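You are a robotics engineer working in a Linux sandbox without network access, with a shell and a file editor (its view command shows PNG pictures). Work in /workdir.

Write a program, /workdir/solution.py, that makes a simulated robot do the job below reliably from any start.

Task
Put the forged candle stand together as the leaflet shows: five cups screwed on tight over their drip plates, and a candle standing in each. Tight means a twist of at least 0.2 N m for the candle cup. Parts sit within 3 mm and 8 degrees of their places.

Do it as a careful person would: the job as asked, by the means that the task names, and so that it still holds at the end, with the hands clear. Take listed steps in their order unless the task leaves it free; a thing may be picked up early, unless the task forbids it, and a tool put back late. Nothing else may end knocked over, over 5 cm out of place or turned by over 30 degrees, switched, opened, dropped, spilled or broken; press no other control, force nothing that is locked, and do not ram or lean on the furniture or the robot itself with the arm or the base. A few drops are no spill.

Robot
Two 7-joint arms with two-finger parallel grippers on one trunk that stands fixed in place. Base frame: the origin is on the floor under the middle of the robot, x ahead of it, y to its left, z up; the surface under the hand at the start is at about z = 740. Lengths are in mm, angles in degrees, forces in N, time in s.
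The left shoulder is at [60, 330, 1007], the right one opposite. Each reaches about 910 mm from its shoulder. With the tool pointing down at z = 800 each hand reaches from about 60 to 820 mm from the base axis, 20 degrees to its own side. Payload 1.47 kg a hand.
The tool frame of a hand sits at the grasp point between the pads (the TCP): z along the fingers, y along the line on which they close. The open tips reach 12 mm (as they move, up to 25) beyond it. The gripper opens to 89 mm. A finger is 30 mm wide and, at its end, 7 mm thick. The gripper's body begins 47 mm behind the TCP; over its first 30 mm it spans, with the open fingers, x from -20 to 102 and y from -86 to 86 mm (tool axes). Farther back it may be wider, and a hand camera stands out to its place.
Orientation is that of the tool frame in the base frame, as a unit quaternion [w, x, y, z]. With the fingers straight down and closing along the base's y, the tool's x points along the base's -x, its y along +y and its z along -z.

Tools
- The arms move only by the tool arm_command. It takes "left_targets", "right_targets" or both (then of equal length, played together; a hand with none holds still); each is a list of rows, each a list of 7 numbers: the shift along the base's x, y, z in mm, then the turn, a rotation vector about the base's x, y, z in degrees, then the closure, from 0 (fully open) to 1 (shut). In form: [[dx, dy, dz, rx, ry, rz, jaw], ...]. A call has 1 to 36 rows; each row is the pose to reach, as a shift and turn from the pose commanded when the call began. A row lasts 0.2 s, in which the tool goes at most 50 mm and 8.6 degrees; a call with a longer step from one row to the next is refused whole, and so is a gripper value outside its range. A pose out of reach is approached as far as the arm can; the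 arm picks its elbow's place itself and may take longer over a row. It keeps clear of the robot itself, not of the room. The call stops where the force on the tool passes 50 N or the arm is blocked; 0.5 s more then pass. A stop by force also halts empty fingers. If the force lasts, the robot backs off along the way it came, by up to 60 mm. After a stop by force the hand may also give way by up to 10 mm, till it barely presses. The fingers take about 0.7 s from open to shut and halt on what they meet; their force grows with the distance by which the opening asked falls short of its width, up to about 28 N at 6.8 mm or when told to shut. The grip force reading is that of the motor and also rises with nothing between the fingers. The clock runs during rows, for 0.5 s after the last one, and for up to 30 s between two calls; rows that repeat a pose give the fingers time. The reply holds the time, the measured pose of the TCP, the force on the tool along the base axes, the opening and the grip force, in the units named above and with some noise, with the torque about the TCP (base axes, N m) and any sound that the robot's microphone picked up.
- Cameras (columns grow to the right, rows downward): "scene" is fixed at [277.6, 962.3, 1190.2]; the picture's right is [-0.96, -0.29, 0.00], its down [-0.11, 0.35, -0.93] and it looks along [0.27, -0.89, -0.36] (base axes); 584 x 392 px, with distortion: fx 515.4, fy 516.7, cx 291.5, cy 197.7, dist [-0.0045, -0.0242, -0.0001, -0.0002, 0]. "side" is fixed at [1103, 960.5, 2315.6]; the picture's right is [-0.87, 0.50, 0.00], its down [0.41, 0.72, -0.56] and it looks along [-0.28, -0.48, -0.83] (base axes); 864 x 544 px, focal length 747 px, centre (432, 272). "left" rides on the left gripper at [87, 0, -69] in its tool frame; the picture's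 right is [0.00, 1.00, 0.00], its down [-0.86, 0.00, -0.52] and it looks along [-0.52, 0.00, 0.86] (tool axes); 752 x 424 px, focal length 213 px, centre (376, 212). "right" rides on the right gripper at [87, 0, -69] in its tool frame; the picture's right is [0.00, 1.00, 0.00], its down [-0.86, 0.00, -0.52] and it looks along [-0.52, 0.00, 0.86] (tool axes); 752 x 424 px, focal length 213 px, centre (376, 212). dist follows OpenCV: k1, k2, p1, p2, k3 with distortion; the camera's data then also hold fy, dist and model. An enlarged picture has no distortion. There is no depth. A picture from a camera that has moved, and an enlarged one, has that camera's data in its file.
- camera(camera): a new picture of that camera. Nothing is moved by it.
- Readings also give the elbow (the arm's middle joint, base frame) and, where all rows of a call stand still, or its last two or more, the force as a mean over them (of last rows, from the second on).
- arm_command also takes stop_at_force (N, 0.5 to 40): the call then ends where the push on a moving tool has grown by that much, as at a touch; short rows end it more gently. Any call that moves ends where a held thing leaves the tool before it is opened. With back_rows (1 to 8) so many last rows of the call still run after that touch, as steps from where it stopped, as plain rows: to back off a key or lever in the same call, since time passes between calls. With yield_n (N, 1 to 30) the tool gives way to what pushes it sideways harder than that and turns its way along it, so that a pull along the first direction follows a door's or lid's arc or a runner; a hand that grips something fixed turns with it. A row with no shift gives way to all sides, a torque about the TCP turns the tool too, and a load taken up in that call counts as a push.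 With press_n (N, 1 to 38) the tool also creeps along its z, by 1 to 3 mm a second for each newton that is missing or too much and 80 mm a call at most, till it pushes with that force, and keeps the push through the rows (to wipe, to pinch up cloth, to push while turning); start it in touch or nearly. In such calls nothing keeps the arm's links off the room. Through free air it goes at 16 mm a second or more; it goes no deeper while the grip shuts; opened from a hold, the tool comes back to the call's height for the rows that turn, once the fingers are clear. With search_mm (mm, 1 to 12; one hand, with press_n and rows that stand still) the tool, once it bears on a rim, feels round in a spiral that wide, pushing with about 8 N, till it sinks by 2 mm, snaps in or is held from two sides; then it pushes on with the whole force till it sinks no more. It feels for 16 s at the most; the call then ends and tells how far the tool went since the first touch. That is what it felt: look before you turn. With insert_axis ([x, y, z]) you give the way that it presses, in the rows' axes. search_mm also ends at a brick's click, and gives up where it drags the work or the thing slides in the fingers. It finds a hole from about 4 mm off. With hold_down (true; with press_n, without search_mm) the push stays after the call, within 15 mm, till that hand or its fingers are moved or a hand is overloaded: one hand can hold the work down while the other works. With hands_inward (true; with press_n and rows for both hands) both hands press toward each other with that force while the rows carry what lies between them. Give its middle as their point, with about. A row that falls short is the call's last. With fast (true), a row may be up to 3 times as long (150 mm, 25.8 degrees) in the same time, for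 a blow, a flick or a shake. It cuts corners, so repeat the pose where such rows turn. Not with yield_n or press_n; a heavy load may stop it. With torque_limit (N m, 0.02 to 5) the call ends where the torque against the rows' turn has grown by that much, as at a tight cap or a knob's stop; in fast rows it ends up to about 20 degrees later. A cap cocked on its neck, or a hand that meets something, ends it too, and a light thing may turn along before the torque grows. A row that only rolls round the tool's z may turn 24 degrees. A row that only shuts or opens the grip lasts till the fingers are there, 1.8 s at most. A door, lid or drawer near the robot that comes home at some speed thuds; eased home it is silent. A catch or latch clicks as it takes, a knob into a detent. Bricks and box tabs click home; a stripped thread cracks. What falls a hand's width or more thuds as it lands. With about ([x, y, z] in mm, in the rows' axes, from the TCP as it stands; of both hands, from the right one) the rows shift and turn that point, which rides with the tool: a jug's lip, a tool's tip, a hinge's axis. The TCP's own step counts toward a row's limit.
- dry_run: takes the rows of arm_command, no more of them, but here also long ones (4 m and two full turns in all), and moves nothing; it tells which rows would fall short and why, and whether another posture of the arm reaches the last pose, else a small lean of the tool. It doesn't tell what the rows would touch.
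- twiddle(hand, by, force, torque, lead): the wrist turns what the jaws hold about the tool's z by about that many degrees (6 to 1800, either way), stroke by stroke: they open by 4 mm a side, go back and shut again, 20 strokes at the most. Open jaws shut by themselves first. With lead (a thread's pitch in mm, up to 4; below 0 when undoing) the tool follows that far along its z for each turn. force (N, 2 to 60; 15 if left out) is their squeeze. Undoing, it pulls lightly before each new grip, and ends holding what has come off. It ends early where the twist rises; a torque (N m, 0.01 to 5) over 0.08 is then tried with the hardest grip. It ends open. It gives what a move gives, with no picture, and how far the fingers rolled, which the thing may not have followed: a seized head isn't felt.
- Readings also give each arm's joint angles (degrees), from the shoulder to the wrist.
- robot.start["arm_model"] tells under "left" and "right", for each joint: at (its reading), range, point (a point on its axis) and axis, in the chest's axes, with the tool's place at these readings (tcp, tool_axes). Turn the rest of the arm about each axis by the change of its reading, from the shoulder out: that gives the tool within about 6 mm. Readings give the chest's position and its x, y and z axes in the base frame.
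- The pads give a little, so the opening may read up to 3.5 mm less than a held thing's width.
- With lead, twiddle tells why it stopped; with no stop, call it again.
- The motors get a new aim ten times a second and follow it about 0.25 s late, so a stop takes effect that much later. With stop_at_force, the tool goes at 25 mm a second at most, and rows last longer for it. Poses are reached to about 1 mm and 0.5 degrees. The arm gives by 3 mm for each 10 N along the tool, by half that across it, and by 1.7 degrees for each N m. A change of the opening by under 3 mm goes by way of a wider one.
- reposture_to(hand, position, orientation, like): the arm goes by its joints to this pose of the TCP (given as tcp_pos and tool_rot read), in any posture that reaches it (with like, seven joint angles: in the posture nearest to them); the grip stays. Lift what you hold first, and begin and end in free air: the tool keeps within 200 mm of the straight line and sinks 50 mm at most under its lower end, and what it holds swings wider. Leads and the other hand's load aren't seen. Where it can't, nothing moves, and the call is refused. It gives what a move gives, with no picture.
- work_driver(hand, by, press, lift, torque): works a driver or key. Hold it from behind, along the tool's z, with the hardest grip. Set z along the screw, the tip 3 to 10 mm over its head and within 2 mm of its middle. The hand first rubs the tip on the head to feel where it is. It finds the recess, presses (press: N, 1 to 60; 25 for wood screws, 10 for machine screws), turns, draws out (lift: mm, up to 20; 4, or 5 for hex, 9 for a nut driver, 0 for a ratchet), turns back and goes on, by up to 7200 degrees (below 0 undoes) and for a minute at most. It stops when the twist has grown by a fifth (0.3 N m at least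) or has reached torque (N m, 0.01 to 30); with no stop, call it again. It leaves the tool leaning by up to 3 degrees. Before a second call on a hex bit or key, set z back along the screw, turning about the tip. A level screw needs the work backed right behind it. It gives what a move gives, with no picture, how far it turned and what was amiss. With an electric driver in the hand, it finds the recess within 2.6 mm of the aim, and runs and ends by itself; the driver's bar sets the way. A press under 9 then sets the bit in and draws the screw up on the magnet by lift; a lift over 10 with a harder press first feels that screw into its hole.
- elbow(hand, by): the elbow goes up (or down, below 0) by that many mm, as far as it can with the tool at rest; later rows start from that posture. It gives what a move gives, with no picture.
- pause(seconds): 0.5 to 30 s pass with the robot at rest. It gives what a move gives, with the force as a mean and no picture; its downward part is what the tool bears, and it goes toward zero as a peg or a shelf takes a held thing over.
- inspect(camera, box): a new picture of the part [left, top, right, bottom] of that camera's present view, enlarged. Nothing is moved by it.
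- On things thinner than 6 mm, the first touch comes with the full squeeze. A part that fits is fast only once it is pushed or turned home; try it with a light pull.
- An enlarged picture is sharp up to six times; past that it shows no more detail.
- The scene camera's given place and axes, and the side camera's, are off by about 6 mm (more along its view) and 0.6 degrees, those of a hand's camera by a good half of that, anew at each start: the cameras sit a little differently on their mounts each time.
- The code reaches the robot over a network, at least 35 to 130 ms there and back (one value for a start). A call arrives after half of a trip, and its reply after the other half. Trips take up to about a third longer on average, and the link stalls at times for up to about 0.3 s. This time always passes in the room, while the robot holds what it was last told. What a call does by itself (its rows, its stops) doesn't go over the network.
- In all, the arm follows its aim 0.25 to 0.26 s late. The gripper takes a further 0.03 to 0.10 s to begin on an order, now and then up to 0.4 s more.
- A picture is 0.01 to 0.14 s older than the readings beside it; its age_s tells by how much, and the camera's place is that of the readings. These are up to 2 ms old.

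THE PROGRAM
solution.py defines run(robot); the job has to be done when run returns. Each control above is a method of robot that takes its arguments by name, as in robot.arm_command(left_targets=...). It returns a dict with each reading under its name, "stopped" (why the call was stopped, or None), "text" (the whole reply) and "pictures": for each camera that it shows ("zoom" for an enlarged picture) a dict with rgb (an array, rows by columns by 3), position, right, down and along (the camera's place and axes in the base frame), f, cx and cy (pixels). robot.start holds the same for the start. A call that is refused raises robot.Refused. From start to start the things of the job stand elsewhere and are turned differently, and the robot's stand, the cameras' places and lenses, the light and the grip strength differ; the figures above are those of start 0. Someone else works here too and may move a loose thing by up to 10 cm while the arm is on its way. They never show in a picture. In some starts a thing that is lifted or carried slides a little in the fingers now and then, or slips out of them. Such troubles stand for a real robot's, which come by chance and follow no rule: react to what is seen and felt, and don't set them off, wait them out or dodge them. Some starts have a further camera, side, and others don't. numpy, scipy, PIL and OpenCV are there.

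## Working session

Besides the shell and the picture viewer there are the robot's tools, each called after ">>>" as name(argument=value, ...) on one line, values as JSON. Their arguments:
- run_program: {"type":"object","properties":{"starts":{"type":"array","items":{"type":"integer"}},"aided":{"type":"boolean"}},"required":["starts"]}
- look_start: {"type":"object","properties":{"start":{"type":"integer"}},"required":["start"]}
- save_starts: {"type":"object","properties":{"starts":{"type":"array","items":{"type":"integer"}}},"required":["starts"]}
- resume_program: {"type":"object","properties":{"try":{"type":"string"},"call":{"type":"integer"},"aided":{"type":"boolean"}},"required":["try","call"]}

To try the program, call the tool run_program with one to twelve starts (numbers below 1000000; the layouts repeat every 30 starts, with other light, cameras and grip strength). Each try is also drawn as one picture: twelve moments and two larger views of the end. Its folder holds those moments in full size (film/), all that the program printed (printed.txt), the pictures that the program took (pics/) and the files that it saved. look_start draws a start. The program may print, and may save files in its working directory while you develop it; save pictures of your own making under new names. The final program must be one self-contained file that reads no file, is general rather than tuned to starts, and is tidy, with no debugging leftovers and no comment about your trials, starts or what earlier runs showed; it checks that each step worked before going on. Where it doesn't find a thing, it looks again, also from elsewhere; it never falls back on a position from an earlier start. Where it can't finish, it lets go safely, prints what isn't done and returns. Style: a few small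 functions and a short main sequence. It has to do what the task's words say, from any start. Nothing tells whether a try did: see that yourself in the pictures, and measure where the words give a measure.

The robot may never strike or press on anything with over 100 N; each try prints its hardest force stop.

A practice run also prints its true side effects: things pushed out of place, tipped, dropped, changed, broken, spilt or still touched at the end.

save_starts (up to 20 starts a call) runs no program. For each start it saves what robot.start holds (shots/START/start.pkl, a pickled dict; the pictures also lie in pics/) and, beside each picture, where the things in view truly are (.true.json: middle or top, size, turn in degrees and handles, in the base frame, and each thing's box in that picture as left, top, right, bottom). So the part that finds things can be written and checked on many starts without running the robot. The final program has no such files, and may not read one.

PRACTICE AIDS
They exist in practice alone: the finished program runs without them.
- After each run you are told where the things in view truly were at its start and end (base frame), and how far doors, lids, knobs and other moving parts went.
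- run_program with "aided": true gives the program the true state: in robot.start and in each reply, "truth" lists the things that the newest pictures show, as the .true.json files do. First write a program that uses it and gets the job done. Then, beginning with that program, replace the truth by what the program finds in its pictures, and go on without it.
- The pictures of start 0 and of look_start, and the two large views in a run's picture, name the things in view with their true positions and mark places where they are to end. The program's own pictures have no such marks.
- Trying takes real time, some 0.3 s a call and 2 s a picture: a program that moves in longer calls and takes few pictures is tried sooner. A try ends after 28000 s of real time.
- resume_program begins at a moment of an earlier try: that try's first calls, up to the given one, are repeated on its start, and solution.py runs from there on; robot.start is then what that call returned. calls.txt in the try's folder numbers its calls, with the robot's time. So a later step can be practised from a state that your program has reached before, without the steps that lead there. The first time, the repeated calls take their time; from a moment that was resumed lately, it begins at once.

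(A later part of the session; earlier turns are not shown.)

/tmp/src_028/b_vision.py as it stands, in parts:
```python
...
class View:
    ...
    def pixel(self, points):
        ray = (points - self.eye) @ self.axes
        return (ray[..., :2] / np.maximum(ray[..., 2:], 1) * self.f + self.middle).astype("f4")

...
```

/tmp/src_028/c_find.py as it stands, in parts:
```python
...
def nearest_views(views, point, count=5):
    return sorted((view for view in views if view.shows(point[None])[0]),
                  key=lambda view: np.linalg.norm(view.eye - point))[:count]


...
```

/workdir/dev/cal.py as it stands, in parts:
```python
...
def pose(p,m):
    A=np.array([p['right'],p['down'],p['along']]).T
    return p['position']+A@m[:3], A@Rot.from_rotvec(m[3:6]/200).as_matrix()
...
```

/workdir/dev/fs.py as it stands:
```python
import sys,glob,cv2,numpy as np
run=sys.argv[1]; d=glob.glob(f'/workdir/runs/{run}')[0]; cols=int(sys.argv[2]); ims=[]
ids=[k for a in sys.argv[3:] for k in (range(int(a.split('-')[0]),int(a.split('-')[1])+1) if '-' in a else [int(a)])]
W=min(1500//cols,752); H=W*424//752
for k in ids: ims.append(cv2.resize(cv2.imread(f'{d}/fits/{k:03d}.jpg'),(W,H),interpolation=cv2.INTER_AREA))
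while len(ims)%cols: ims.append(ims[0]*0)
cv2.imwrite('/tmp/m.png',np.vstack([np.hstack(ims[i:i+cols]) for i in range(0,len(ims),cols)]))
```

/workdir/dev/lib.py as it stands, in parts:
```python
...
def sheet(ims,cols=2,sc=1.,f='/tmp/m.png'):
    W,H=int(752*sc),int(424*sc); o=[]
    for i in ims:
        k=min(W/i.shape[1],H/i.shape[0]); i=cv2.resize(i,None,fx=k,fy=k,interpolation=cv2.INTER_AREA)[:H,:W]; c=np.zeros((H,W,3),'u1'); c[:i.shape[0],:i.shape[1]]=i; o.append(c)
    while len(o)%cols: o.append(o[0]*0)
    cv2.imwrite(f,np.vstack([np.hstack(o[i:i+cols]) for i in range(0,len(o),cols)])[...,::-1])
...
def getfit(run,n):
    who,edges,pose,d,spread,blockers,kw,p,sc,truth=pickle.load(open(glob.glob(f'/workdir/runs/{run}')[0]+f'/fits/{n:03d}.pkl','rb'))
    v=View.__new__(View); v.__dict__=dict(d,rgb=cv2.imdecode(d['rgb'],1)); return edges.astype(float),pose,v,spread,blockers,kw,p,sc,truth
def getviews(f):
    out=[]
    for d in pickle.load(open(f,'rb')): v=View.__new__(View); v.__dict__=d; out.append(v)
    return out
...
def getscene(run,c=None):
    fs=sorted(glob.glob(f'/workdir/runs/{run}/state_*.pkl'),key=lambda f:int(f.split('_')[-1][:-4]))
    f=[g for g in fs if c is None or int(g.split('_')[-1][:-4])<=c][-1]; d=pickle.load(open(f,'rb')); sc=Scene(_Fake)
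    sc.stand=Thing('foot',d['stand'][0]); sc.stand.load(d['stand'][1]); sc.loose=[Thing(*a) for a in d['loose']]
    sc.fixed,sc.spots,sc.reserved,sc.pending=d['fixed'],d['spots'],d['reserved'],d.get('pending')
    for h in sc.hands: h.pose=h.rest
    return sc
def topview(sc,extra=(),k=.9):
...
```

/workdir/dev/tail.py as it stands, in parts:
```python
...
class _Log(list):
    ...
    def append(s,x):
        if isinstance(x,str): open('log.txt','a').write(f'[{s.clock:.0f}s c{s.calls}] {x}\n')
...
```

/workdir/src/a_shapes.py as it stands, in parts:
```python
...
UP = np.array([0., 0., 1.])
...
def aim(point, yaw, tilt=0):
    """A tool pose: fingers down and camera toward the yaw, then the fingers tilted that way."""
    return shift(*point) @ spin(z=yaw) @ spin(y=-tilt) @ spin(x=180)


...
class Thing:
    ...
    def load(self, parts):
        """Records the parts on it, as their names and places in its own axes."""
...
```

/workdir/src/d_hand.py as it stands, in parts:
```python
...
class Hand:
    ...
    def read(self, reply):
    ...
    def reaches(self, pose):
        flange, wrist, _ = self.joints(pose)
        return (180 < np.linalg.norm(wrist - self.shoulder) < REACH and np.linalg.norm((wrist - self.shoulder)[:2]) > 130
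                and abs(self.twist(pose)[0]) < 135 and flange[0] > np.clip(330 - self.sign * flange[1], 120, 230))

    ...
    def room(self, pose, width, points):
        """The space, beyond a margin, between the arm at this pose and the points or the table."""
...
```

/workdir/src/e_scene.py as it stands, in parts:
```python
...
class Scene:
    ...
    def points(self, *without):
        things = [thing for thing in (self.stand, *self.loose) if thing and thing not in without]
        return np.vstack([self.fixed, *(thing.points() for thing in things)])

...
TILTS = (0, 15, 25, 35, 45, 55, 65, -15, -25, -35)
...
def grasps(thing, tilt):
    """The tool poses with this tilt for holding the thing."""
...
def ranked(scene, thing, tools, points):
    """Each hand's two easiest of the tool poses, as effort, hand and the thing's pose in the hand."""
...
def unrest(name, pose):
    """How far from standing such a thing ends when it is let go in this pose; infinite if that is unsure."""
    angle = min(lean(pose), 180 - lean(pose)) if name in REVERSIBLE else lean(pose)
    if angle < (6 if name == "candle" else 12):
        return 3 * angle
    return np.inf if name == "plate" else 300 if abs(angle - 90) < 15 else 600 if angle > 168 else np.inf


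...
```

View /tmp/m.png

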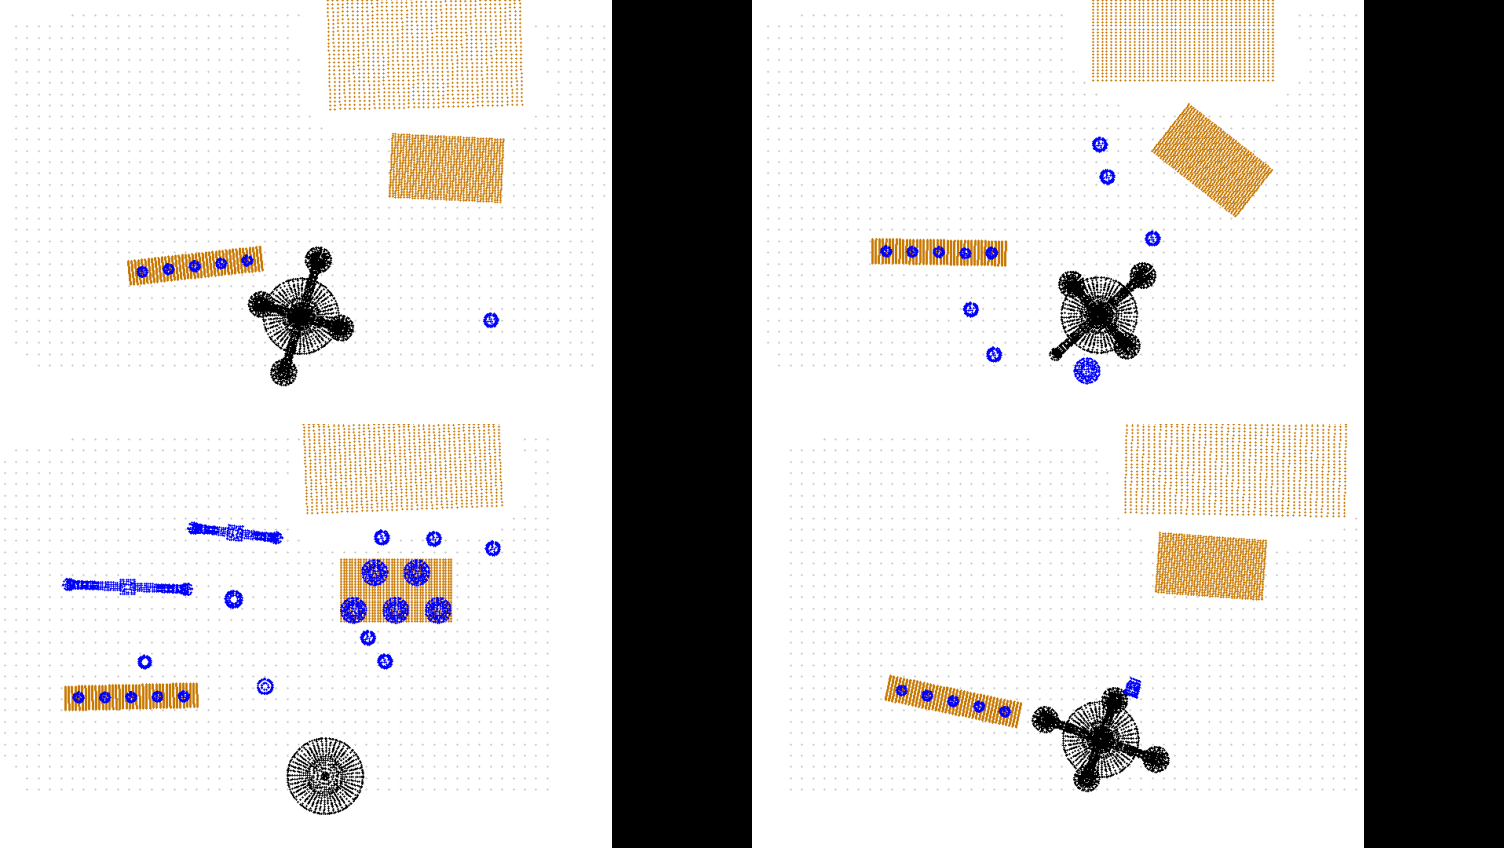

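```bash
cd /workdir && python3 dev/fs.py 031_start7 2 16 17 19 21; grep -E "c20[3-8]\]|c15[2-9]\]" runs/031_start7/moves.txt | cut -c1-230
```

```text
[349s c152] left n=1 [0.  0.  0.  0.  0.  0.  0.5] -> [765.6, 374.4, 829.3] w=48.2 F=[-0.5, 0.6, -0.4] T=[0.0, -0.01, -0.01] q=[-10  49  14  72 -26  51  58] 
[350s c154] left n=1 [  3.6   2.7 -22.4   0.1  -0.    0.4   0.5] -> [769.9, 375.9, 807.1] w=48.2 F=[-0.2, -0.1, 0.3] T=[0.0, -0.02, 0.01] q=[-10  52  13  71 -26  50  59] 
[353s c155] left n=2 [  7.    7.6 -38.5   0.    0.   -0.    0.5] -> [776.1, 383.8, 768.7] w=48.2 F=[-0.1, -0.5, 0.0] T=[0.0, -0.04, -0.04] q=[ -9  57  12  68 -27  47  59] 
[354s c156] left n=1 [0. 0. 0. 0. 0. 0. 1.] -> [776.0, 384.1, 768.6] w=23.8 F=[-0.2, -0.1, 0.1] T=[0.01, 0.0, 0.01] q=[ -9  57  12  69 -27  47  59] 
[358s c157] left n=16 [-89.5 120.7   3.4   1.6  -1.5  -0.2   1. ] -> [687.6, 504.9, 773.2] w=23.8 F=[0.9, 0.3, 0.1] T=[-0.04, -0.03, 0.08] q=[-23  41  11  97 -31  31  54] 
[358s c158] left n=1 [0.  0.  0.  0.  0.  0.  0.6] -> [687.6, 504.9, 773.2] w=39.4 F=[-0.4, -0.6, -0.8] T=[-0.04, -0.02, -0.01] q=[-23  41  11  97 -31  31  54] 
[360s c159] left n=3 [ -9.7 -10.6  48.4   0.   -0.    0.1   0.6] -> [677.9, 494.0, 821.4] w=39.4 F=[-1.0, -0.4, 0.0] T=[0.0, 0.04, -0.03] q=[-24  34  12 100 -28  35  52] 
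[475s c203] left n=18 [ 434.4 -190.5 -231.1   -0.     0.   -24.2    0.9] -> [735.1, 389.3, 830.0] w=9.6 F=[-0.9, -0.2, -0.3] T=[-0.02, 0.0, 0.0] q=[-14  51  15  65 -13  66  27] 
[476s c204] left n=1 [0.  0.  0.  0.  0.  0.  0.5] -> [734.9, 389.5, 829.8] w=47.6 F=[-0.1, 0.1, -0.9] T=[0.01, 0.01, 0.01] q=[-14  51  15  65 -13  66  27] 
[477s c206] left n=1 [  0.3  -0.3 -19.   -0.   -0.    0.1   0.5] -> [735.3, 388.6, 810.8] w=47.6 F=[0.5, 0.7, -0.3] T=[0.03, -0.06, -0.01] q=[-14  53  14  66 -13  63  27] 
[479s c207] left n=2 [ -0.3   0.1 -40.3  -0.1  -0.    0.1   0.5] -> [734.0, 389.6, 769.5] w=47.6 F=[0.6, 0.2, 0.7] T=[0.02, -0.01, -0.02] q=[-13  56  14  67 -14  59  27] 
[480s c208] left n=1 [0. 0. 0. 0. 0. 0. 1.] -> [733.5, 389.5, 769.2] w=0.0 F=[-0.9, 0.6, 0.5] T=[0.01, -0.04, 0.02] q=[-14  56  14  67 -13  59  27] 
```

View /tmp/m.png

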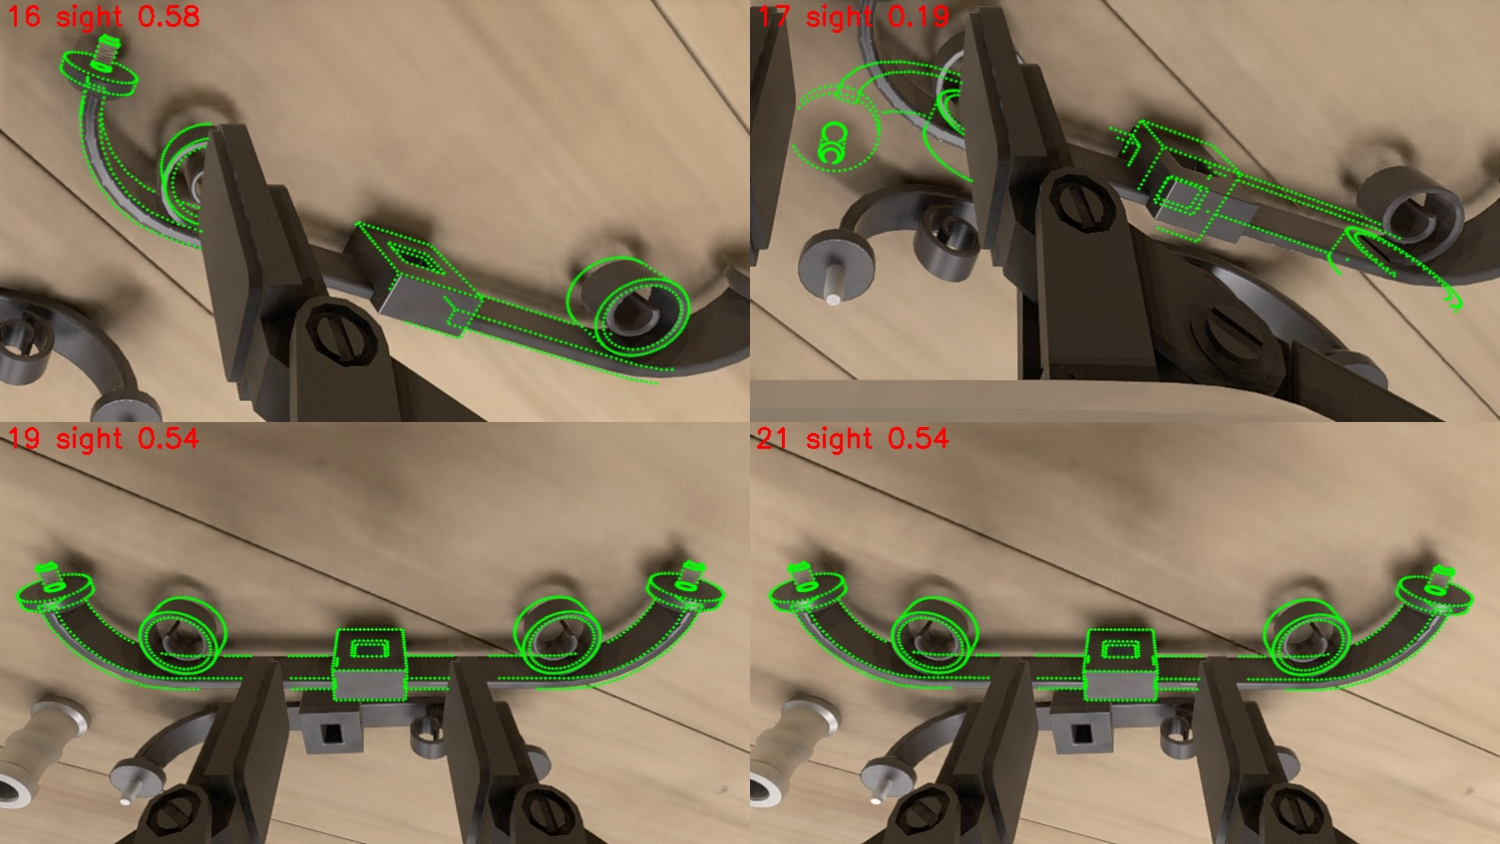

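```bash
cd /workdir && sed -n '/c168\]/,/c288\]/p' runs/031_start29/log.txt | cut -c1-170 | grep -v "^.*lower collar" | head -44; grep "lower collar" runs/031_start29/log.txt | cut -c1-170 | awk 'NR%2==1'
```

```text
[400s c168]   fit#12 sight 0.72 at [761.3 367.7 740. ] moved [-0.   0.2  0.   0.   0.   0.2]
[412s c174]   fit#13 check_hold 0.71 at [442.1 -19.7 972.2] moved [-0.7  0.1  0.8  0.   0.1 -0.2]
[412s c174]   fit#14 line_up 1.32 at [442.6 -18.8 740. ] moved [1.7 0.6 0.  0.  0.  0. ]
[415s c177] lower long arm: entry 115 end 46.7 left 110.0 miss [  1.3  -0.7 110.   -0.1  -0.3  -0. ] F [ 0.  -0.6 -3.2]
[417s c180]   fit#15 check_hold 0.70 at [442.6 -19.2 970.2] moved [0.8 0.2 0.3 0.  0.7 0.1]
[417s c180]   fit#16 line_up 1.16 at [442.3 -18.4 740. ] moved [1.4 0.9 0.  0.  0.  0. ]
[422s c183] lower long arm: entry 115 end 47.1 left 47.4 miss [-1.1  0.1 47.4  0.1 -0.   0.1] F [ 1.3  4.8 -2.3]
[426s c187]   fit#17 confirm 0.71 at [442.2 -19.2 826.1] moved [ 1.4  0.2  0.1 -0.9  0.1 -0.5]
[426s c187] confirm long arm: score 0.71 off [ 1.4  0.2  0.1 -0.9  0.1 -0.5]
[426s c187] mount collar cpu 179
[426s c187] take collar left [578.8 102.7 767.2] yaw -30 tilt 0
[431s c190]   fit#18 sight 0.85 at [579.3 103.3 740. ] moved [0.5 0.5 0.  0.  0.  0. ]
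[440s c196]   fit#19 check_hold 1.24 at [440.  -21.8 969.2] moved [-0.8  0.6 -1.7  0.2  0.6 -0. ]
[440s c196]   fit#20 line_up 0.65 at [442.5 -18.8 740. ] moved [1.7 0.5 0.  0.  0.  0. ]
[454s c209]   fit#21 check_hold 0.67 at [439.1 -18.1 968.6] moved [-1.8  1.5 -0.3 -0.3 -1.1 -0. ]
[454s c209]   fit#22 line_up 0.64 at [442.7 -19.  740. ] moved [1.9 0.4 0.  0.  0.  0. ]
[468s c222]   fit#23 check_hold 0.69 at [442.2 -19.8 973. ] moved [ 0.3 -0.2 -0.  -0.2 -1.3 -0.1]
[468s c222]   fit#24 line_up 0.58 at [442.4 -18.6 740. ] moved [1.6 0.7 0.  0.  0.  0. ]
[482s c235]   fit#25 check_hold 0.72 at [441.7 -19.9 969. ] moved [ 0.3  0.2  0.1  1.4 -0.9 -0.2]
[482s c235]   fit#26 line_up 0.59 at [443.1 -18.7 740. ] moved [2.3 0.6 0.  0.  0.  0. ]
[497s c248]   fit#27 check_hold 0.75 at [441.5 -17.  968. ] moved [-0.5  1.  -0.1  5.3  2.3 -0.6]
[497s c248]   fit#28 line_up 0.36 at [446.  -18.5 740. ] moved [5.2 0.8 0.  0.  0.  0. ]
[498s c250]   fit#29 check_hold 1.15 at [444.8 -14.5 969.3] moved [ 0.1  0.6  0.1  2.5 -0.4  0.1]
[498s c250]   fit#30 line_up 0.43 at [442.7 -16.  740. ] moved [-3.4  2.6  0.   0.   0.   0. ]
[500s c252]   fit#31 check_hold 1.27 at [443.4 -10.7 968.5] moved [ 0.3  0.1  0.2  0.6 -0.5 -0.2]
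[500s c252]   fit#32 line_up 0.47 at [442.5 -15.6 740. ] moved [-0.2  0.3  0.   0.   0.   0. ]
[510s c259]   fit#33 confirm 0.92 at [442.5 -15.  841.2] moved [ 1.7  4.4 -0.8  0.   0.   0. ]
[510s c259] confirm collar: score 0.92 off [ 1.7  4.4 -0.8  0.   0.   0. ]
[510s c259] mount short arm cpu 185
[510s c259] take short arm left [685.9 323.7 771.6] yaw 98 tilt 35
[519s c263]   fit#34 sight 0.86 at [685.8 326.7 740. ] moved [ 0.3 -0.2  0.   0.   0.  -0. ]
[532s c270]   fit#35 check_hold 0.83 at [436.5  -3.7 962.8] moved [ 0.1  0.1 -0.6 -0.   0.2 -0.3]
[532s c270]   fit#36 line_up 0.48 at [442.7 -16.9 740. ] moved [1.9 2.4 0.  0.  0.  0. ]
[537s c273] lower short arm: entry 73 end -1.0 left 36.5 miss [ 0.8  1.1 36.5  0.1  0.   0.2] F [-2.   3.4 -0.9]
[540s c275] lower short arm: entry 73 end -1.0 left 0.4 miss [-0.2 -0.8  0.4 -0.3 -0.3 -0.1] F [ 2.6  3.  -1.8]
[547s c279]   fit#37 confirm 0.68 at [442.7 -15.8 867.8] moved [ 1.9  3.6 -0.2  0.3 -0.1 -0.3]
[547s c279] confirm short arm: score 0.68 off [ 1.9  3.6 -0.2  0.3 -0.1 -0.3]
[547s c279] mount spindle cpu 189
[547s c279] take spindle left [870.  387.1 799. ] yaw 0 tilt 25
[555s c283]   fit#38 sight 0.96 at [871.8 387.5 740. ] moved [0.6 0.4 0.  0.  0.  0. ]
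[566s c288] DROP spindle row 7 of 20 at [698.5 231.3 906.5]
[444s c199] lower collar: entry 99 end 28.1 left 65.7 miss [ 1.2 -1.8 65.7 -0.1 -0.5  0.2] F [ 3.3 -0.2 -3.2]
[449s c203] lower collar: entry 99 end 28.1 left 65.2 miss [ 0.4 -0.3 65.2 -0.1  0.2  0. ] F [ 2.6 -2.2 -2.6]
[459s c212] lower collar: entry 99 end 27.8 left 63.2 miss [-1.1  0.3 63.2 -0.4 -0.5  0.2] F [ 1.4 -4.3 -0.3]
[463s c216] lower collar: entry 99 end 27.8 left 63.4 miss [ 0.2 -0.3 63.4  0.1 -0.  -0.1] F [-1.1  0.6  0.4]
[473s c225] lower collar: entry 99 end 27.7 left 64.5 miss [-0.7  0.1 64.5 -0.2 -0.   0.1] F [-1.2  0.7  0.4]
[477s c229] lower collar: entry 99 end 27.7 left 64.6 miss [-0.1 -0.  64.6 -0.1 -0.3  0.1] F [0. 0. 0.]
[487s c238] lower collar: entry 99 end 27.6 left 63.2 miss [-1.5  0.8 63.2  0.3  0.1  0.2] F [-2.1  4.1  0.4]
[492s c242] lower collar: entry 99 end 27.6 left 62.2 miss [ 0.4 -0.5 62.2 -0.3 -0.2 -0.3] F [-1.   1.  -0.7]
[506s c255] lower collar: entry 99 end 26.5 left 25.7 miss [ 0.3  0.3 25.7 -0.1 -0.   0.2] F [-1.6 -3.2 -0.5]
```

```bash
cd /workdir && sed -n '/c193\]/,/c358\]/p' runs/031_start27/log.txt | cut -c1-170 | awk '!/lower long/ || NR%3==0' | head -50
```

```text
[472s c193] DROP long arm row 1 of 20 at [746.3 335.9 810.8]
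[474s c195] TROUBLE the long arm left the fingers
[474s c195] free_hands  cpu 118
[545s c233] stand 0.87
[553s c235]   fit#26 look_down_post 1.17 at [391.3 -65.  740. ] moved [0.2 0.3 0.  0.  0.  0. ]
[553s c235]   turned 1.29 yaw -75.2
[558s c238]   fit#27 confirm 0.07 at [391.2 -64.8 829.5] moved [-0.1  0.1  3.5  0.1  0.4 -0.7]
[558s c238] confirm long arm: score 0.07 off [-0.1  0.1  3.5  0.1  0.4 -0.7]
[562s c240]   fit#28 confirm 0.09 at [391.4 -67.3 827.2] moved [ 0.1 -2.4  1.2 -1.  -0.  -2.6]
[562s c240] confirm long arm: score 0.09 off [ 0.1 -2.4  1.2 -1.  -0.  -2.6]
[562s c240] found 19 of 19 lacking {} lowest candle [433 324 745] 0 0.94; candle [433 268 745] 0 1.08
[562s c240] mount long arm cpu 184
[562s c240] take long arm left [764.5 356.2 767.1] yaw 91 tilt 0
[603s c244]   fit#29 sight 0.74 at [765.1 356.4 740. ] moved [ 0.5  0.2  0.   0.   0.  -0. ]
[615s c251]   fit#30 check_hold 0.63 at [391.5 -63.8 969.6] moved [-0.9  2.2  2.3  4.   1.8 -0.1]
[615s c251]   fit#31 line_up 1.37 at [391.8 -65.3 740. ] moved [ 0.6 -0.4  0.   0.   0.   0. ]
[617s c253]   fit#32 check_hold 0.75 at [392.2 -66.  970.6] moved [ 0.5 -2.5  2.5  0.3 -0.3 -0.1]
[617s c253]   fit#33 line_up 1.31 at [391.6 -65.3 740. ] moved [-0.3 -0.1  0.   0.   0.   0. ]
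[626s c260] lower long arm: entry 115 end 50.3 left 81.7 miss [-0.1  0.4 81.7 -0.1  0.4 -0.2] F [ 1.6 -1.7 -3.2]
[632s c266]   fit#34 check_hold 0.77 at [390.5 -63.3 968.3] moved [ 0.  -0.1  0.1  0.2 -0.2  0.1]
[632s c266]   fit#35 line_up 1.60 at [391.7 -65.5 740. ] moved [ 0.5 -0.5  0.   0.   0.   0. ]
[641s c273] lower long arm: entry 115 end 50.4 left 81.2 miss [ 0.   0.2 81.2 -0.  -0.1 -0.1] F [ 0.  -0.5 -3.4]
[647s c279]   fit#36 check_hold 0.77 at [391.4 -61.6 968.4] moved [ 0.   0.3 -0.2  0.7 -0.3  0.2]
[647s c279]   fit#37 line_up 1.39 at [392.  -65.2 740. ] moved [ 0.7 -0.3  0.   0.   0.   0. ]
[656s c286] lower long arm: entry 115 end 50.1 left 81.6 miss [-0.3  0.4 81.6  0.  -0.   0. ] F [-0.7 -0.1 -3.9]
[662s c292]   fit#38 check_hold 0.77 at [391.6 -62.1 969.2] moved [ 0.   0.3  0.3  1.1 -0.1  0. ]
[662s c292]   fit#39 line_up 1.44 at [391.7 -65.5 740. ] moved [ 0.4 -0.6  0.   0.   0.   0. ]
[671s c299] lower long arm: entry 115 end 50.4 left 81.9 miss [ 0.  -0.5 81.9 -0.   0.1  0.1] F [-0.5  4.4 -1.3]
[677s c305]   fit#40 check_hold 0.78 at [390.8 -63.7 969.5] moved [-0.  -1.2  0.7 -0.9  0.9 -0.1]
[677s c305]   fit#41 line_up 1.41 at [391.6 -65.2 740. ] moved [ 0.3 -0.2  0.   0.   0.   0. ]
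[687s c312] lower long arm: entry 115 end 51.0 left 52.7 miss [-0.1  0.  52.7  0.1 -0.3 -0.1] F [ 2.2  0.1 -3.5]
[692s c316]   fit#42 confirm 0.67 at [392.2 -65.2 826. ] moved [ 0.9 -0.3 -0.   0.2 -0.6  0.2]
[692s c316] confirm long arm: score 0.67 off [ 0.9 -0.3 -0.   0.2 -0.6  0.2]
[692s c316] mount collar cpu 189
[692s c316] take collar left [857.8 188.8 771.5] yaw -15 tilt 25
[700s c320]   fit#43 sight 1.05 at [857.8 189.2 740. ] moved [0.1 0.4 0.  0.  0.  0. ]
[711s c326]   fit#44 check_hold 0.91 at [383.  -54.  964.8] moved [-0.7  0.3 -0.8  0.3  0.3 -0.3]
[711s c326]   fit#45 line_up 0.65 at [391.7 -65.  740. ] moved [ 0.4 -0.   0.   0.   0.   0. ]
[717s c329] lower collar: entry 99 end 20.7 left 20.2 miss [ 0.3 -0.6 20.2 -0.2  0.2 -0.1] F [ 0.4  0.6 -0.8]
[722s c333]   fit#46 confirm 1.01 at [390.8 -64.6 840.7] moved [-0.5  0.3 -1.3  0.   0.   0. ]
[722s c333] confirm collar: score 1.01 off [-0.5  0.3 -1.3  0.   0.   0. ]
[722s c333] mount short arm cpu 192
[722s c333] take short arm left [584.1 277.4 767.1] yaw 61 tilt 0
[730s c337]   fit#47 sight 0.75 at [584.4 277.8 740. ] moved [ 0.3  0.5  0.   0.   0.  -0.1]
[741s c343]   fit#48 check_hold 0.67 at [394.8 -63.3 971.7] moved [ 2.7  0.2  1.3  0.3 -1.8  0.6]
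[741s c343]   fit#49 line_up 0.87 at [391.8 -64.7 740. ] moved [0.6 0.2 0.  0.  0.  0. ]
[747s c346] lower short arm: entry 73 end 5.1 left 7.8 miss [ 2.6  0.8  7.8 -0.1 -0.2  0. ] F [ 3.8  1.6 -0.3]
[752s c350]   fit#50 confirm 0.65 at [389.8 -65.  866. ] moved [-1.5 -0.1 -2.  -0.8  1.   0.1]
[752s c350] confirm short arm: score 0.65 off [-1.5 -0.1 -2.  -0.8  1.   0.1]
[752s c350] mount spindle cpu 195
```

```bash
cd /workdir && sed -n '/c523\]/,$p' runs/031_start29/log.txt | cut -c1-170 | grep -v confirm | head -30;  grep -E "c(57[5-9]|58[0-1]|62[7-9]|63[0-2])\]" runs/031_start29/moves.txt | cut -c1-200; ls runs/031_start29/fits | tail -2; grep "c41[0-3]\]" runs/031_start29/log.txt | cut -c1-200
```

```text
[1108s c523] DROP plate row 3 of 14 at [ 699.4 -203.1  841.1]
[1111s c525] TROUBLE the plate left the fingers
[1111s c525] free_hands  cpu 350
[1178s c563] stand 0.55
[1214s c574] found 12 of 12 lacking {} lowest plate [ 725 -245  747] 3 1.20*; candle [603 324 745] 0 0.97
[1214s c574] mount plate cpu 390
[1214s c574] take plate right [ 724.2 -244.6  771.4] yaw 0 tilt 0
[1241s c578]   fit#73 sight 1.08 at [ 724.8 -244.6  749.3] moved [0.2 0.2 1.8 0.  3.3 2.4]
[1246s c581] TROUBLE the fingers missed the plate
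[1246s c581] free_hands  cpu 391
[1247s c582] NOTE stopped in row 3 (right hand): the held thing left the tool; the commanded pose is now the measured one
[1247s c582] TROUBLE stopped in row 3 (right hand): the held thing left the tool; the commanded pose is now the measured one
[1247s c582] free_hands  cpu 391
[1313s c619] stand 0.54
[1341s c626] found 12 of 12 lacking {} lowest candle [608 491 746] 1 1.09*; plate [ 721 -217  748] 0 1.26*
[1341s c626] mount plate cpu 432
[1341s c626] take plate right [ 721.3 -217.   772.3] yaw 45 tilt 0
[1367s c629]   fit#77 sight 1.08 at [ 722.  -217.2  749.1] moved [ 0.7 -0.1  1.3 -1.4 -0.3 -0. ]
[1372s c632] TROUBLE the fingers missed the plate
[1372s c632] CRASH Traceback (most recent call last): | line 1396, in run | line 1307, in run | line 1414, in free_hands | RuntimeError: given up
[1372s c632] end cpu 433 rss 331
[1238s c575] right n=22 [ 215.3 -168.5   24.1   -0.    -0.1  -75.     0.4] -> [678.4, -250.8, 996.1] w=50.0 F=[0.0, -0.3, 0.3] T=[-0.06, -0.02, -0.02] q=[-2 32 13 70 -7 79 11] 
[1239s c576] right n=5 [  46.9    6.4 -164.8    0.1    0.     0.     0.4] -> [724.7, -243.8, 830.9] w=50.0 F=[-0.1, -0.1, -0.3] T=[-0.01, 0.03, 0.0] q=[ 0 49 11 68 -9 64 12] 
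[1241s c577] right n=1 [0.  0.  0.  0.  0.  0.  0.2] -> [724.7, -243.9, 831.3] w=71.2 F=[-0.2, -0.3, 0.1] T=[-0.01, -0.04, -0.01] q=[ 0 49 11 68 -9 64 12] 
[1242s c579] right n=1 [  1.8  -0.1 -19.3  -0.1  -0.1   2.4   0.2] -> [727.8, -244.3, 813.5] w=71.2 F=[0.3, -0.2, 0.3] T=[-0.01, -0.01, 0.02] q=[  0  50  11  68 -10  62  10] 
[1245s c580] right n=2 [ -0.3   0.2 -40.3   0.    0.1   0.    0.2] -> [728.4, -243.9, 774.0] w=71.2 F=[0.9, 0.8, 1.4] T=[-0.03, -0.03, -0.03] q=[  1  54  10  69 -10  58  10] 
[1246s c581] right n=1 [0. 0. 0. 0. 0. 0. 1.] -> [730.5, -244.5, 780.1] w=0.1 F=[-0.9, 0.5, 8.3] T=[-0.04, -0.07, 0.0] q=[  0  54  11  68 -10  58  10] 
[1365s c627] right n=14 [ 259.1 -135.6 -139.4    0.1   -0.1  -30.     0.4] -> [723.0, -214.3, 835.1] w=50.0 F=[-0.4, 0.5, 0.5] T=[-0.02, -0.01, 0.04] q=[  7  48   5  68  -4  64 -33] 
[1367s c628] right n=1 [0.  0.  0.  0.  0.  0.  0.2] -> [723.4, -214.1, 833.6] w=71.1 F=[0.5, 0.4, 0.3] T=[-0.04, -0.02, 0.01] q=[  7  49   5  68  -4  64 -33] 
[1368s c630] right n=1 [ -0.2  -0.5 -18.5  -0.    0.1  -0.2   0.2] -> [722.6, -215.8, 815.7] w=71.1 F=[0.1, -0.3, -0.2] T=[0.0, -0.01, 0.02] q=[  7  50   5  68  -4  62 -33] 
[1370s c631] right n=2 [  0.   -0.  -40.8   0.   -0.    0.1   0.2] -> [724.2, -216.6, 779.0] w=71.3 F=[0.5, -1.5, 5.0] T=[-0.14, -0.11, -0.07] q=[  7  53   4  70  -4  57 -32] 
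[1372s c632] right n=1 [0. 0. 0. 0. 0. 0. 1.] -> [726.0, -214.3, 786.2] w=0.1 F=[-1.0, -1.1, 14.2] T=[-0.06, 0.03, -0.03] q=[  7  52   4  69  -4  58 -33] 
077.jpg
077.pkl
[875s c413]   fit#49 check_hold 0.42 at [444.9 -17.9 989.3] moved [ 2.2  1.6  4.7 -6.   6.2  0.4]
[875s c413]   fit#50 check_hold 1.29 at [441.8 -20.6 985.4] moved [ -0.9  -1.    0.8 -17.7  20.3   1.4]
[875s c413] TROUBLE the plate has moved in the fingers
[875s c413] free_hands  cpu 289
```

```bash
cd /workdir && python3 dev/fs.py 031_start29 2 73 77 49 50; cp /tmp/m.png /tmp/m1.png; python3 - <<'E'
exec(open('/workdir/dev/lib.py').read())
for n in (73,77):
    t=getfit('031_start29',n)[-1]
    print([ (x['name'],x.get('centre') or x.get('middle'),x.get('tilt'),x.get('yaw')) for x in t if 'plate' in x['name'] or 'board' in x['name']])
print(t[0])
E
```

```text
[('drip plate', [443.0, -15.0, 934.0], 0, -62.0), ('drip plate', [429.0, 70.0, 912.0], 0, -21.0), ('drip plate', [676.0, -334.0, 760.0], 0, -79.0), ('drip plate', [456.0, -103.0, 912.0], 0, -55.0), ('drip plate', [726.0, -244.0, 752.0], 0, -74.0)]
[('drip plate', [443.0, -15.0, 934.0], 0, -62.0), ('drip plate', [429.0, 70.0, 912.0], 0, -21.0), ('drip plate', [681.0, -304.0, 760.0], 0, -77.0), ('drip plate', [456.0, -103.0, 912.0], 0, -55.0), ('drip plate', [723.0, -216.0, 752.0], 0, -108.0)]
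{'name': 'candle stand foot', 'centre': [443.0, -16.0, 840.0], 'size': [160.0, 160.0, 201.0], 'yaw': -170.0, 'tilt': 0, 'foot_top_z': [740.0, 940.0]}
```

View /tmp/m1.png

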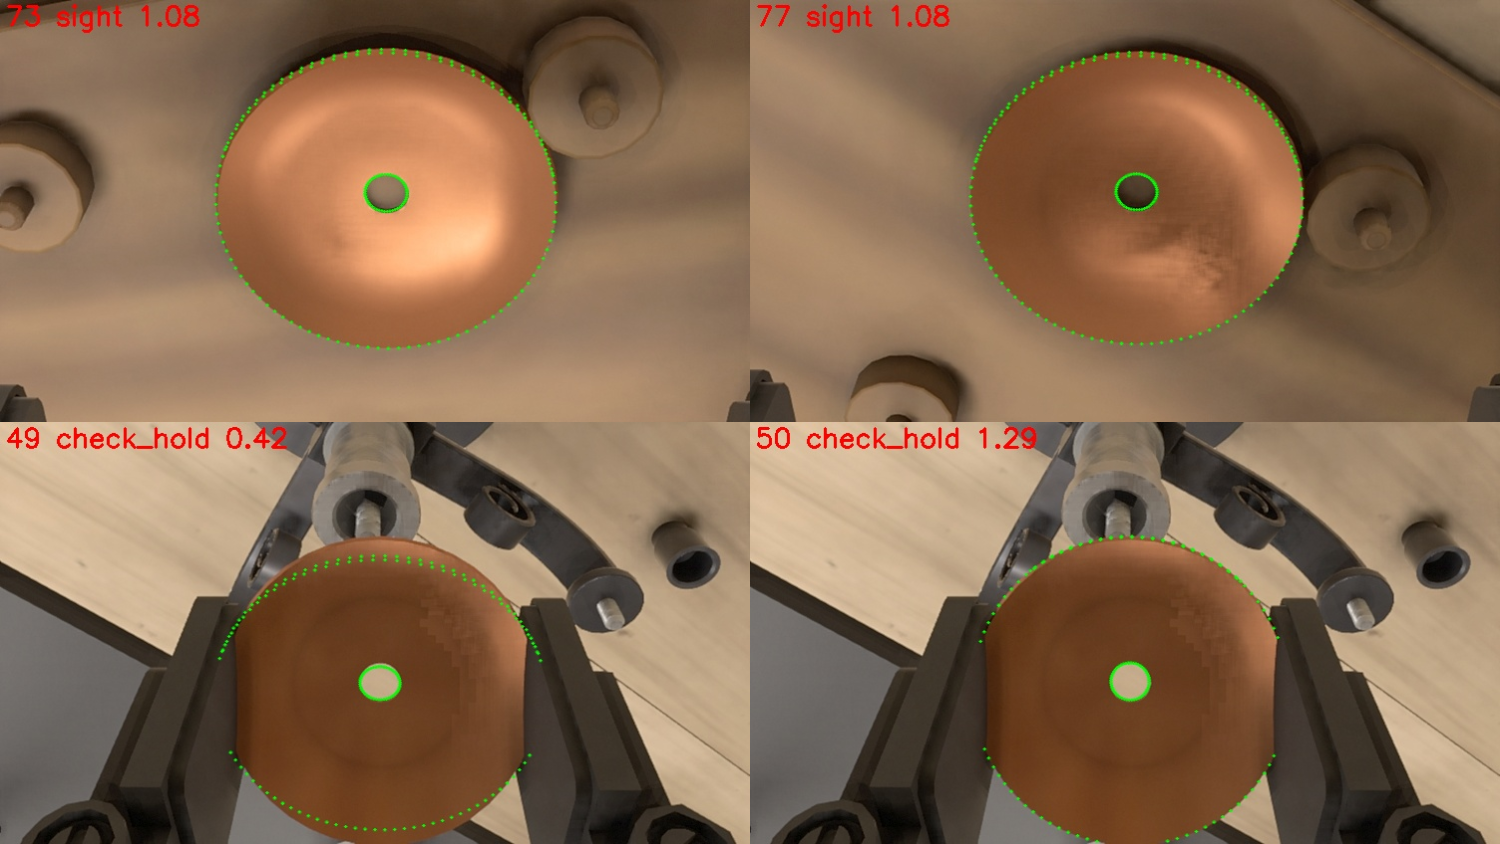

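```bash
cd /workdir && ls shots | tr '\n' ' '; python3 - <<'E'
import json,glob,numpy as np
np.set_printoptions(suppress=True,precision=1,linewidth=200)
for s in (0,1,2,3,4,5,9,13,17):
    seen={}
    for f in glob.glob(f'shots/{s}/pics/*.true.json'):
        d=json.load(open(f)); d=d if isinstance(d,list) else list(d.values())[0]
        for t in d: seen[(t['name'],tuple(t.get('centre',t.get('top',[0]))))]=t
    if s==0: print(sorted({(k[0],tuple(t['size'])) for k,t in seen.items()}))
    P=np.array([k[1] for k in seen if k[0]=='drip plate'])
    c=P.mean(0); u,sv,vt=np.linalg.svd((P-c)[:,:2]); print(s,len(P),((P-c)[:,:2]@vt.T).round().tolist())
E
```

```text
0 1 10 11 12 13 14 15 16 17 18 19 2 20 21 22 23 24 25 26 27 28 29 3 30 31 32 33 34 35 36 37 38 39 4 5 6 7 8 9 Traceback (most recent call last):
  File "<stdin>", line 7, in <module>
TypeError: 'float' object is not iterable
```

```bash
cd /workdir && python3 - <<'E'
exec(open('/workdir/dev/lib.py').read())
ims=[]
for run,c,name in (('031_start13',None,'plate'),('031_start26',None,'cup'),('031_start25',None,'short arm')):
    sc=getscene(run,c); ims.append(topview(sc,[t.points() for t in sc.loose if t.fallen]))
    fs=sorted(glob.glob(f'runs/{run}/views_*.pkl'),key=lambda f:int(f.split('_')[-1][:-4])); V=getviews(fs[-1])
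    t=[t for t in sc.loose if t.name==name and t.fallen][0]; v=nearest_views(V,t.pose[:3,3])[0]; u=v.pixel(t.pose[:3,3]).astype(int)
    im=cv2.copyMakeBorder((255*(v.rgb/255.)**.7).astype('u1'),100,100,200,200,0); ims.append(im[u[1]+20:u[1]+180,u[0]+60:u[0]+340])
sheet(ims,2,.95)
E
sed -n '/c445\]/,/c493\]/p' runs/031_start26/log.txt | cut -c1-170 | grep -v "confirm" | head
```

```text
[1156s c445] DROP cup row 10 of 13 at [557.7 -23.4 946.7]
[1158s c447] TROUBLE the cup left the fingers
[1158s c447] free_hands  cpu 185
[1222s c484] stand 0.69
```

View /tmp/m.png

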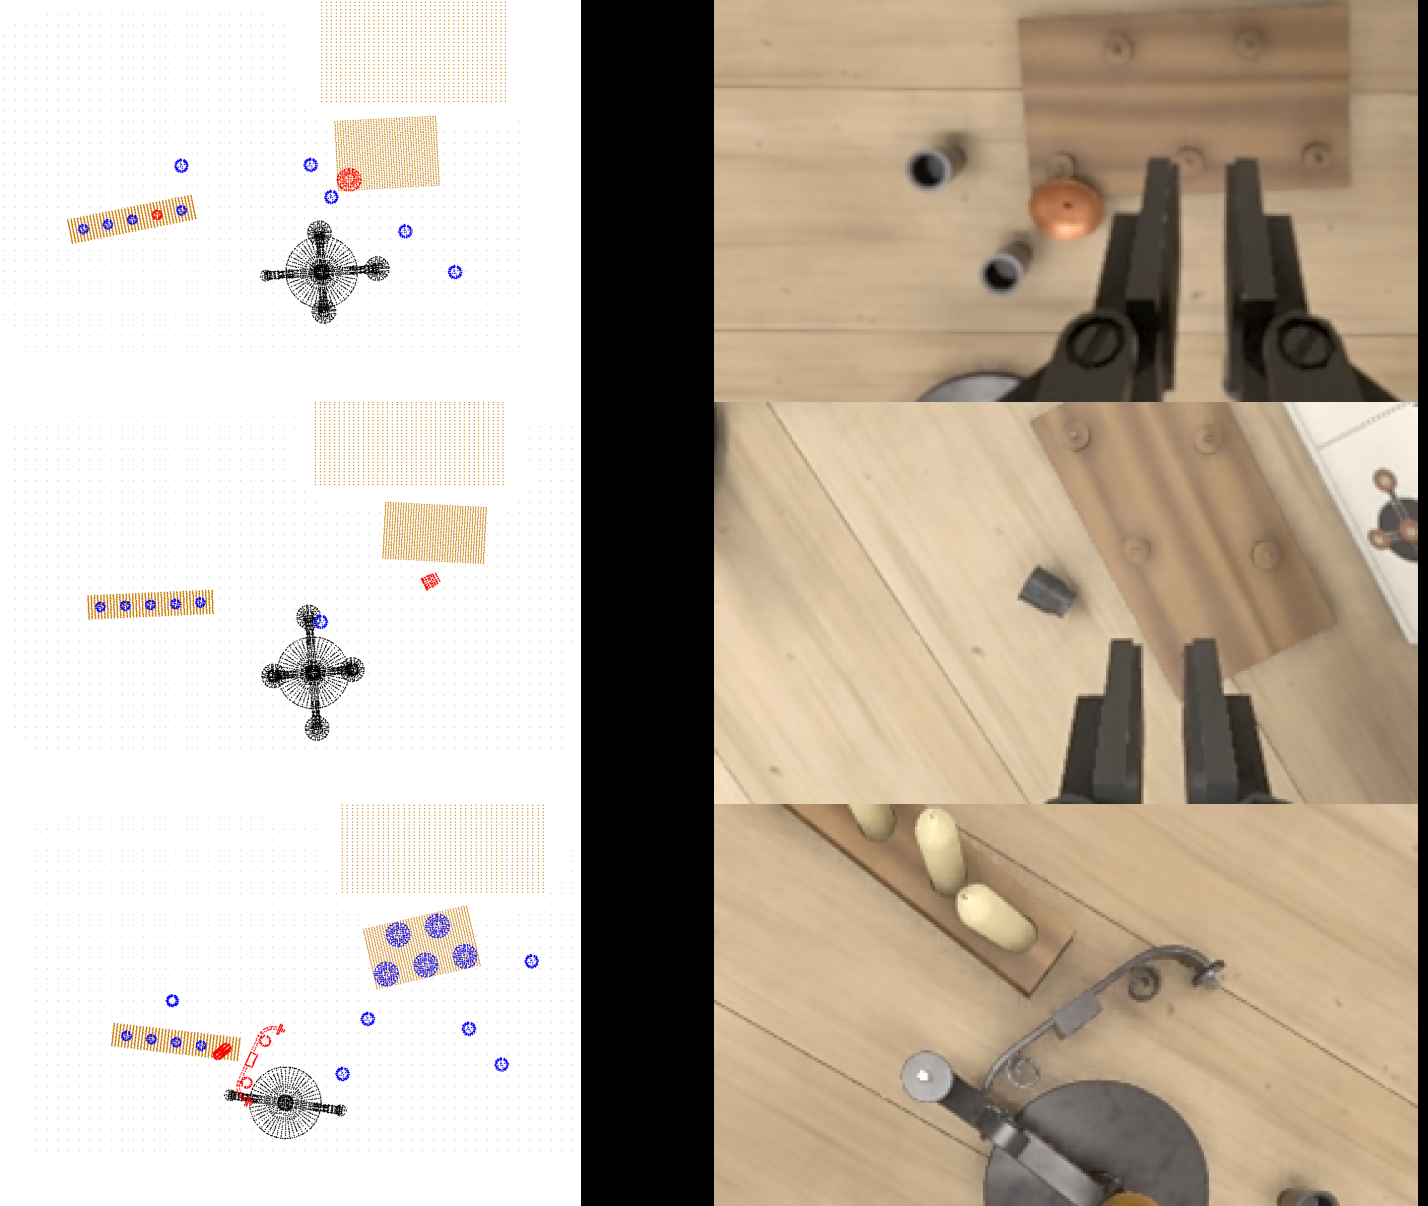

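```bash
cd /workdir && python3 - <<'E'
exec(open('/workdir/dev/lib.py').read())
import json
d=json.load(open('shots/0/pics/000_side.true.json')) if os.path.exists('shots/0/pics/000_side.true.json') else None
print(type(d), list(d.keys()) if isinstance(d,dict) else '')
for s in (0,1,2,3,4,5,9,13,17):
    seen={}
    for f in glob.glob(f'shots/{s}/pics/*.true.json'):
        d=json.load(open(f)); d=[v for v in d.values() if isinstance(v,list) and v and isinstance(v[0],dict)][0]
        for t in d: seen[(t['name'],tuple(t.get('centre',t.get('top',[0]))))]=t
    if s==0: print(sorted({(k[0],tuple(t['size'])) for k,t in seen.items()}))
    P=np.array([k[1] for k in seen if k[0]=='drip plate'])
    c=P.mean(0); u,sv,vt=np.linalg.svd((P-c)[:,:2]); print(s,len(P),((P-c)[:,:2]@vt.T).round().tolist())
sc=getscene('031_start13'); t=[t for t in sc.loose if t.name=='plate'][0]; print(t.pose)
for tilt in TILTS:
    r=ranked(sc,t,grasps(t,tilt),sc.points(t))
    print(tilt,[round(float(x[0])) for x in r],[(round(float(sc.hands[1].room(g,71,sc.points(t))),1),round(float(sc.hands[1].room(g,71,sc.fixed)),1),sc.hands[1].reaches(g)) for g in grasps(t,tilt)],[round(unrest('plate',aim(UP,0,k)@x[2])) if unrest('plate',aim(UP,0,k)@x[2])<1e9 else -1 for x in r[:1] for k in TILTS])
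E
```

```text
<class 'dict'> ['time_s', 'things']
[('brass collar', (33.0, 33.0, 26.0)), ('bright spindle', (24.0, 24.0, 46.0)), ('candle', (21.0, 21.0, 92.0)), ('candle stand foot', (160.0, 160.0, 201.0)), ('drip plate', (50.0, 50.0, 8.0)), ('long scrolled arm', (274.0, 30.0, 56.0)), ('short scrolled arm', (200.0, 30.0, 50.0)), ('twisted sleeve', (30.0, 30.0, 62.0))]
0 5 [[90.0, 32.0], [-0.0, 32.0], [-90.0, 32.0], [44.0, -48.0], [-45.0, -48.0]]
1 5 [[90.0, 32.0], [-0.0, 32.0], [-90.0, 32.0], [45.0, -47.0], [-45.0, -49.0]]
2 5 [[90.0, 33.0], [-1.0, 32.0], [-90.0, 31.0], [46.0, -48.0], [-44.0, -48.0]]
3 5 [[90.0, 32.0], [-0.0, 32.0], [-90.0, 32.0], [45.0, -48.0], [-45.0, -48.0]]
4 5 [[90.0, 32.0], [-0.0, 32.0], [-89.0, 32.0], [45.0, -48.0], [-46.0, -47.0]]
5 5 [[90.0, 32.0], [-0.0, 32.0], [-90.0, 32.0], [45.0, -47.0], [-45.0, -48.0]]
9 5 [[89.0, 32.0], [-0.0, 32.0], [-90.0, 32.0], [45.0, -48.0], [-45.0, -48.0]]
13 5 [[90.0, 32.0], [0.0, 32.0], [-90.0, 32.0], [45.0, -48.0], [-45.0, -48.0]]
17 5 [[90.0, 32.0], [0.0, 32.0], [-90.0, 32.0], [45.0, -48.0], [-45.0, -48.0]]
[[  0.94   0.03  -0.35 650.03]
 [ -0.04   1.    -0.02 -81.72]
 [  0.35   0.03   0.94 745.6 ]
 [  0.     0.     0.     1.  ]]
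0 [] [(-2.0, -2.0, np.False_), (-2.0, -2.0, np.True_)] []
15 [] [(-2.0, -2.0, np.False_), (-1.7, -1.7, np.True_)] []
25 [] [(-2.0, -2.0, np.False_), (-10.0, -1.9, np.True_)] []
35 [] [(-31.4, -31.4, np.False_), (-10.0, -2.0, np.True_)] []
45 [] [(-58.2, -58.2, np.False_), (-40.1, -2.0, np.True_)] []
55 [] [(-63.9, -63.9, np.False_), (-63.1, -2.0, np.True_)] []
65 [] [(-61.1, -61.1, np.False_), (-49.4, -2.0, np.True_)] []
-15 [] [(-1.7, -1.7, np.False_), (-2.0, -2.0, np.True_)] []
-25 [] [(-10.0, -1.9, np.False_), (-2.0, -2.0, np.False_)] []
-35 [] [(-10.0, -2.0, np.False_), (-31.4, -31.4, np.False_)] []
```

```bash
cd /workdir && sed -n '/c484\]/,/c536\]/p' runs/031_start26/log.txt | cut -c1-170 | head -20; sed -n '/c168\]/,/c178\]/p' runs/031_start25/log.txt | cut -c1-170 | tail -7
```

```text
[1222s c484] stand 0.69
[1242s c487]   fit#77 confirm 0.08 at [571.6   9.6 865.4] moved [ 3.   0.6 -8.1  0.   0.   0. ]
[1242s c487] confirm cup: score 0.08 off [ 3.   0.6 -8.1  0.   0.   0. ]
[1247s c489]   fit#78 confirm 0.11 at [573.    5.3 861.5] moved [  4.4  -3.7 -12.    0.    0.    0. ]
[1247s c489] confirm cup: score 0.11 off [  4.4  -3.7 -12.    0.    0.    0. ]
[1249s c491]   fit#79 confirm 1.03 at [568.9   8.3 873.6] moved [ 0.3 -0.7  1.6 -0.3 -0.5 -0. ]
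[1249s c491] confirm plate: score 1.03 off [ 0.3 -0.7  1.6 -0.3 -0.5 -0. ]
[1254s c493]   fit#80 confirm 0.96 at [319.3 -10.5 872.7] moved [-0.1 -0.9  0.7  0.  -0.2 -0. ]
[1254s c493] confirm plate: score 0.96 off [-0.1 -0.9  0.7  0.  -0.2 -0. ]
[1254s c493] found 7 of 7 lacking {} lowest candle [598 308 746] 1 0.99*; cup [ 657 -280  754] 92 1.22*
[1254s c493] mount cup cpu 223
[1254s c493] take cup right [555.8 -26.6 780.8] yaw 75 tilt 55
[1254s c493] TROUBLE no clear way for the right hand
[1254s c493] free_hands  cpu 229
[1345s c531] stand 0.67
[1368s c534]   fit#81 confirm 0.93 at [568.3   9.6 872.7] moved [-0.2  0.6  0.7  0.7  0.3 -0. ]
[1368s c534] confirm plate: score 0.93 off [-0.2  0.6  0.7  0.7  0.3 -0. ]
[1373s c536]   fit#82 confirm 0.99 at [319.1  -9.  873.3] moved [-0.   0.6  1.3  0.3 -0.3  0. ]
[336s c168]   fit#20 confirm 0.02 at [381.1  61.6 863.6] moved [ 0.2  0.6 -4.4  0.6  0.6 -0.9]
[336s c168] confirm short arm: score 0.02 off [ 0.2  0.6 -4.4  0.6  0.6 -0.9]
[336s c168] found 17 of 17 lacking {} lowest short arm [488 145 755] 91 0.72*; candle [505 192 749] 19 1.25*
[336s c168] mount short arm cpu 104
[336s c168] take short arm right [548.5  70.4 770.1] yaw 105 tilt 0
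[371s c171]   fit#21 sight 0.52 at [488.4 143.3 754.4] moved [ 0.1 -1.6 -0.8 -0.  -0.1  0. ]
[378s c178]   fit#22 sight 0.21 at [480.8 136.8 740. ] moved [-7.6 -7.5  0.   0.   0.   1.7]
```

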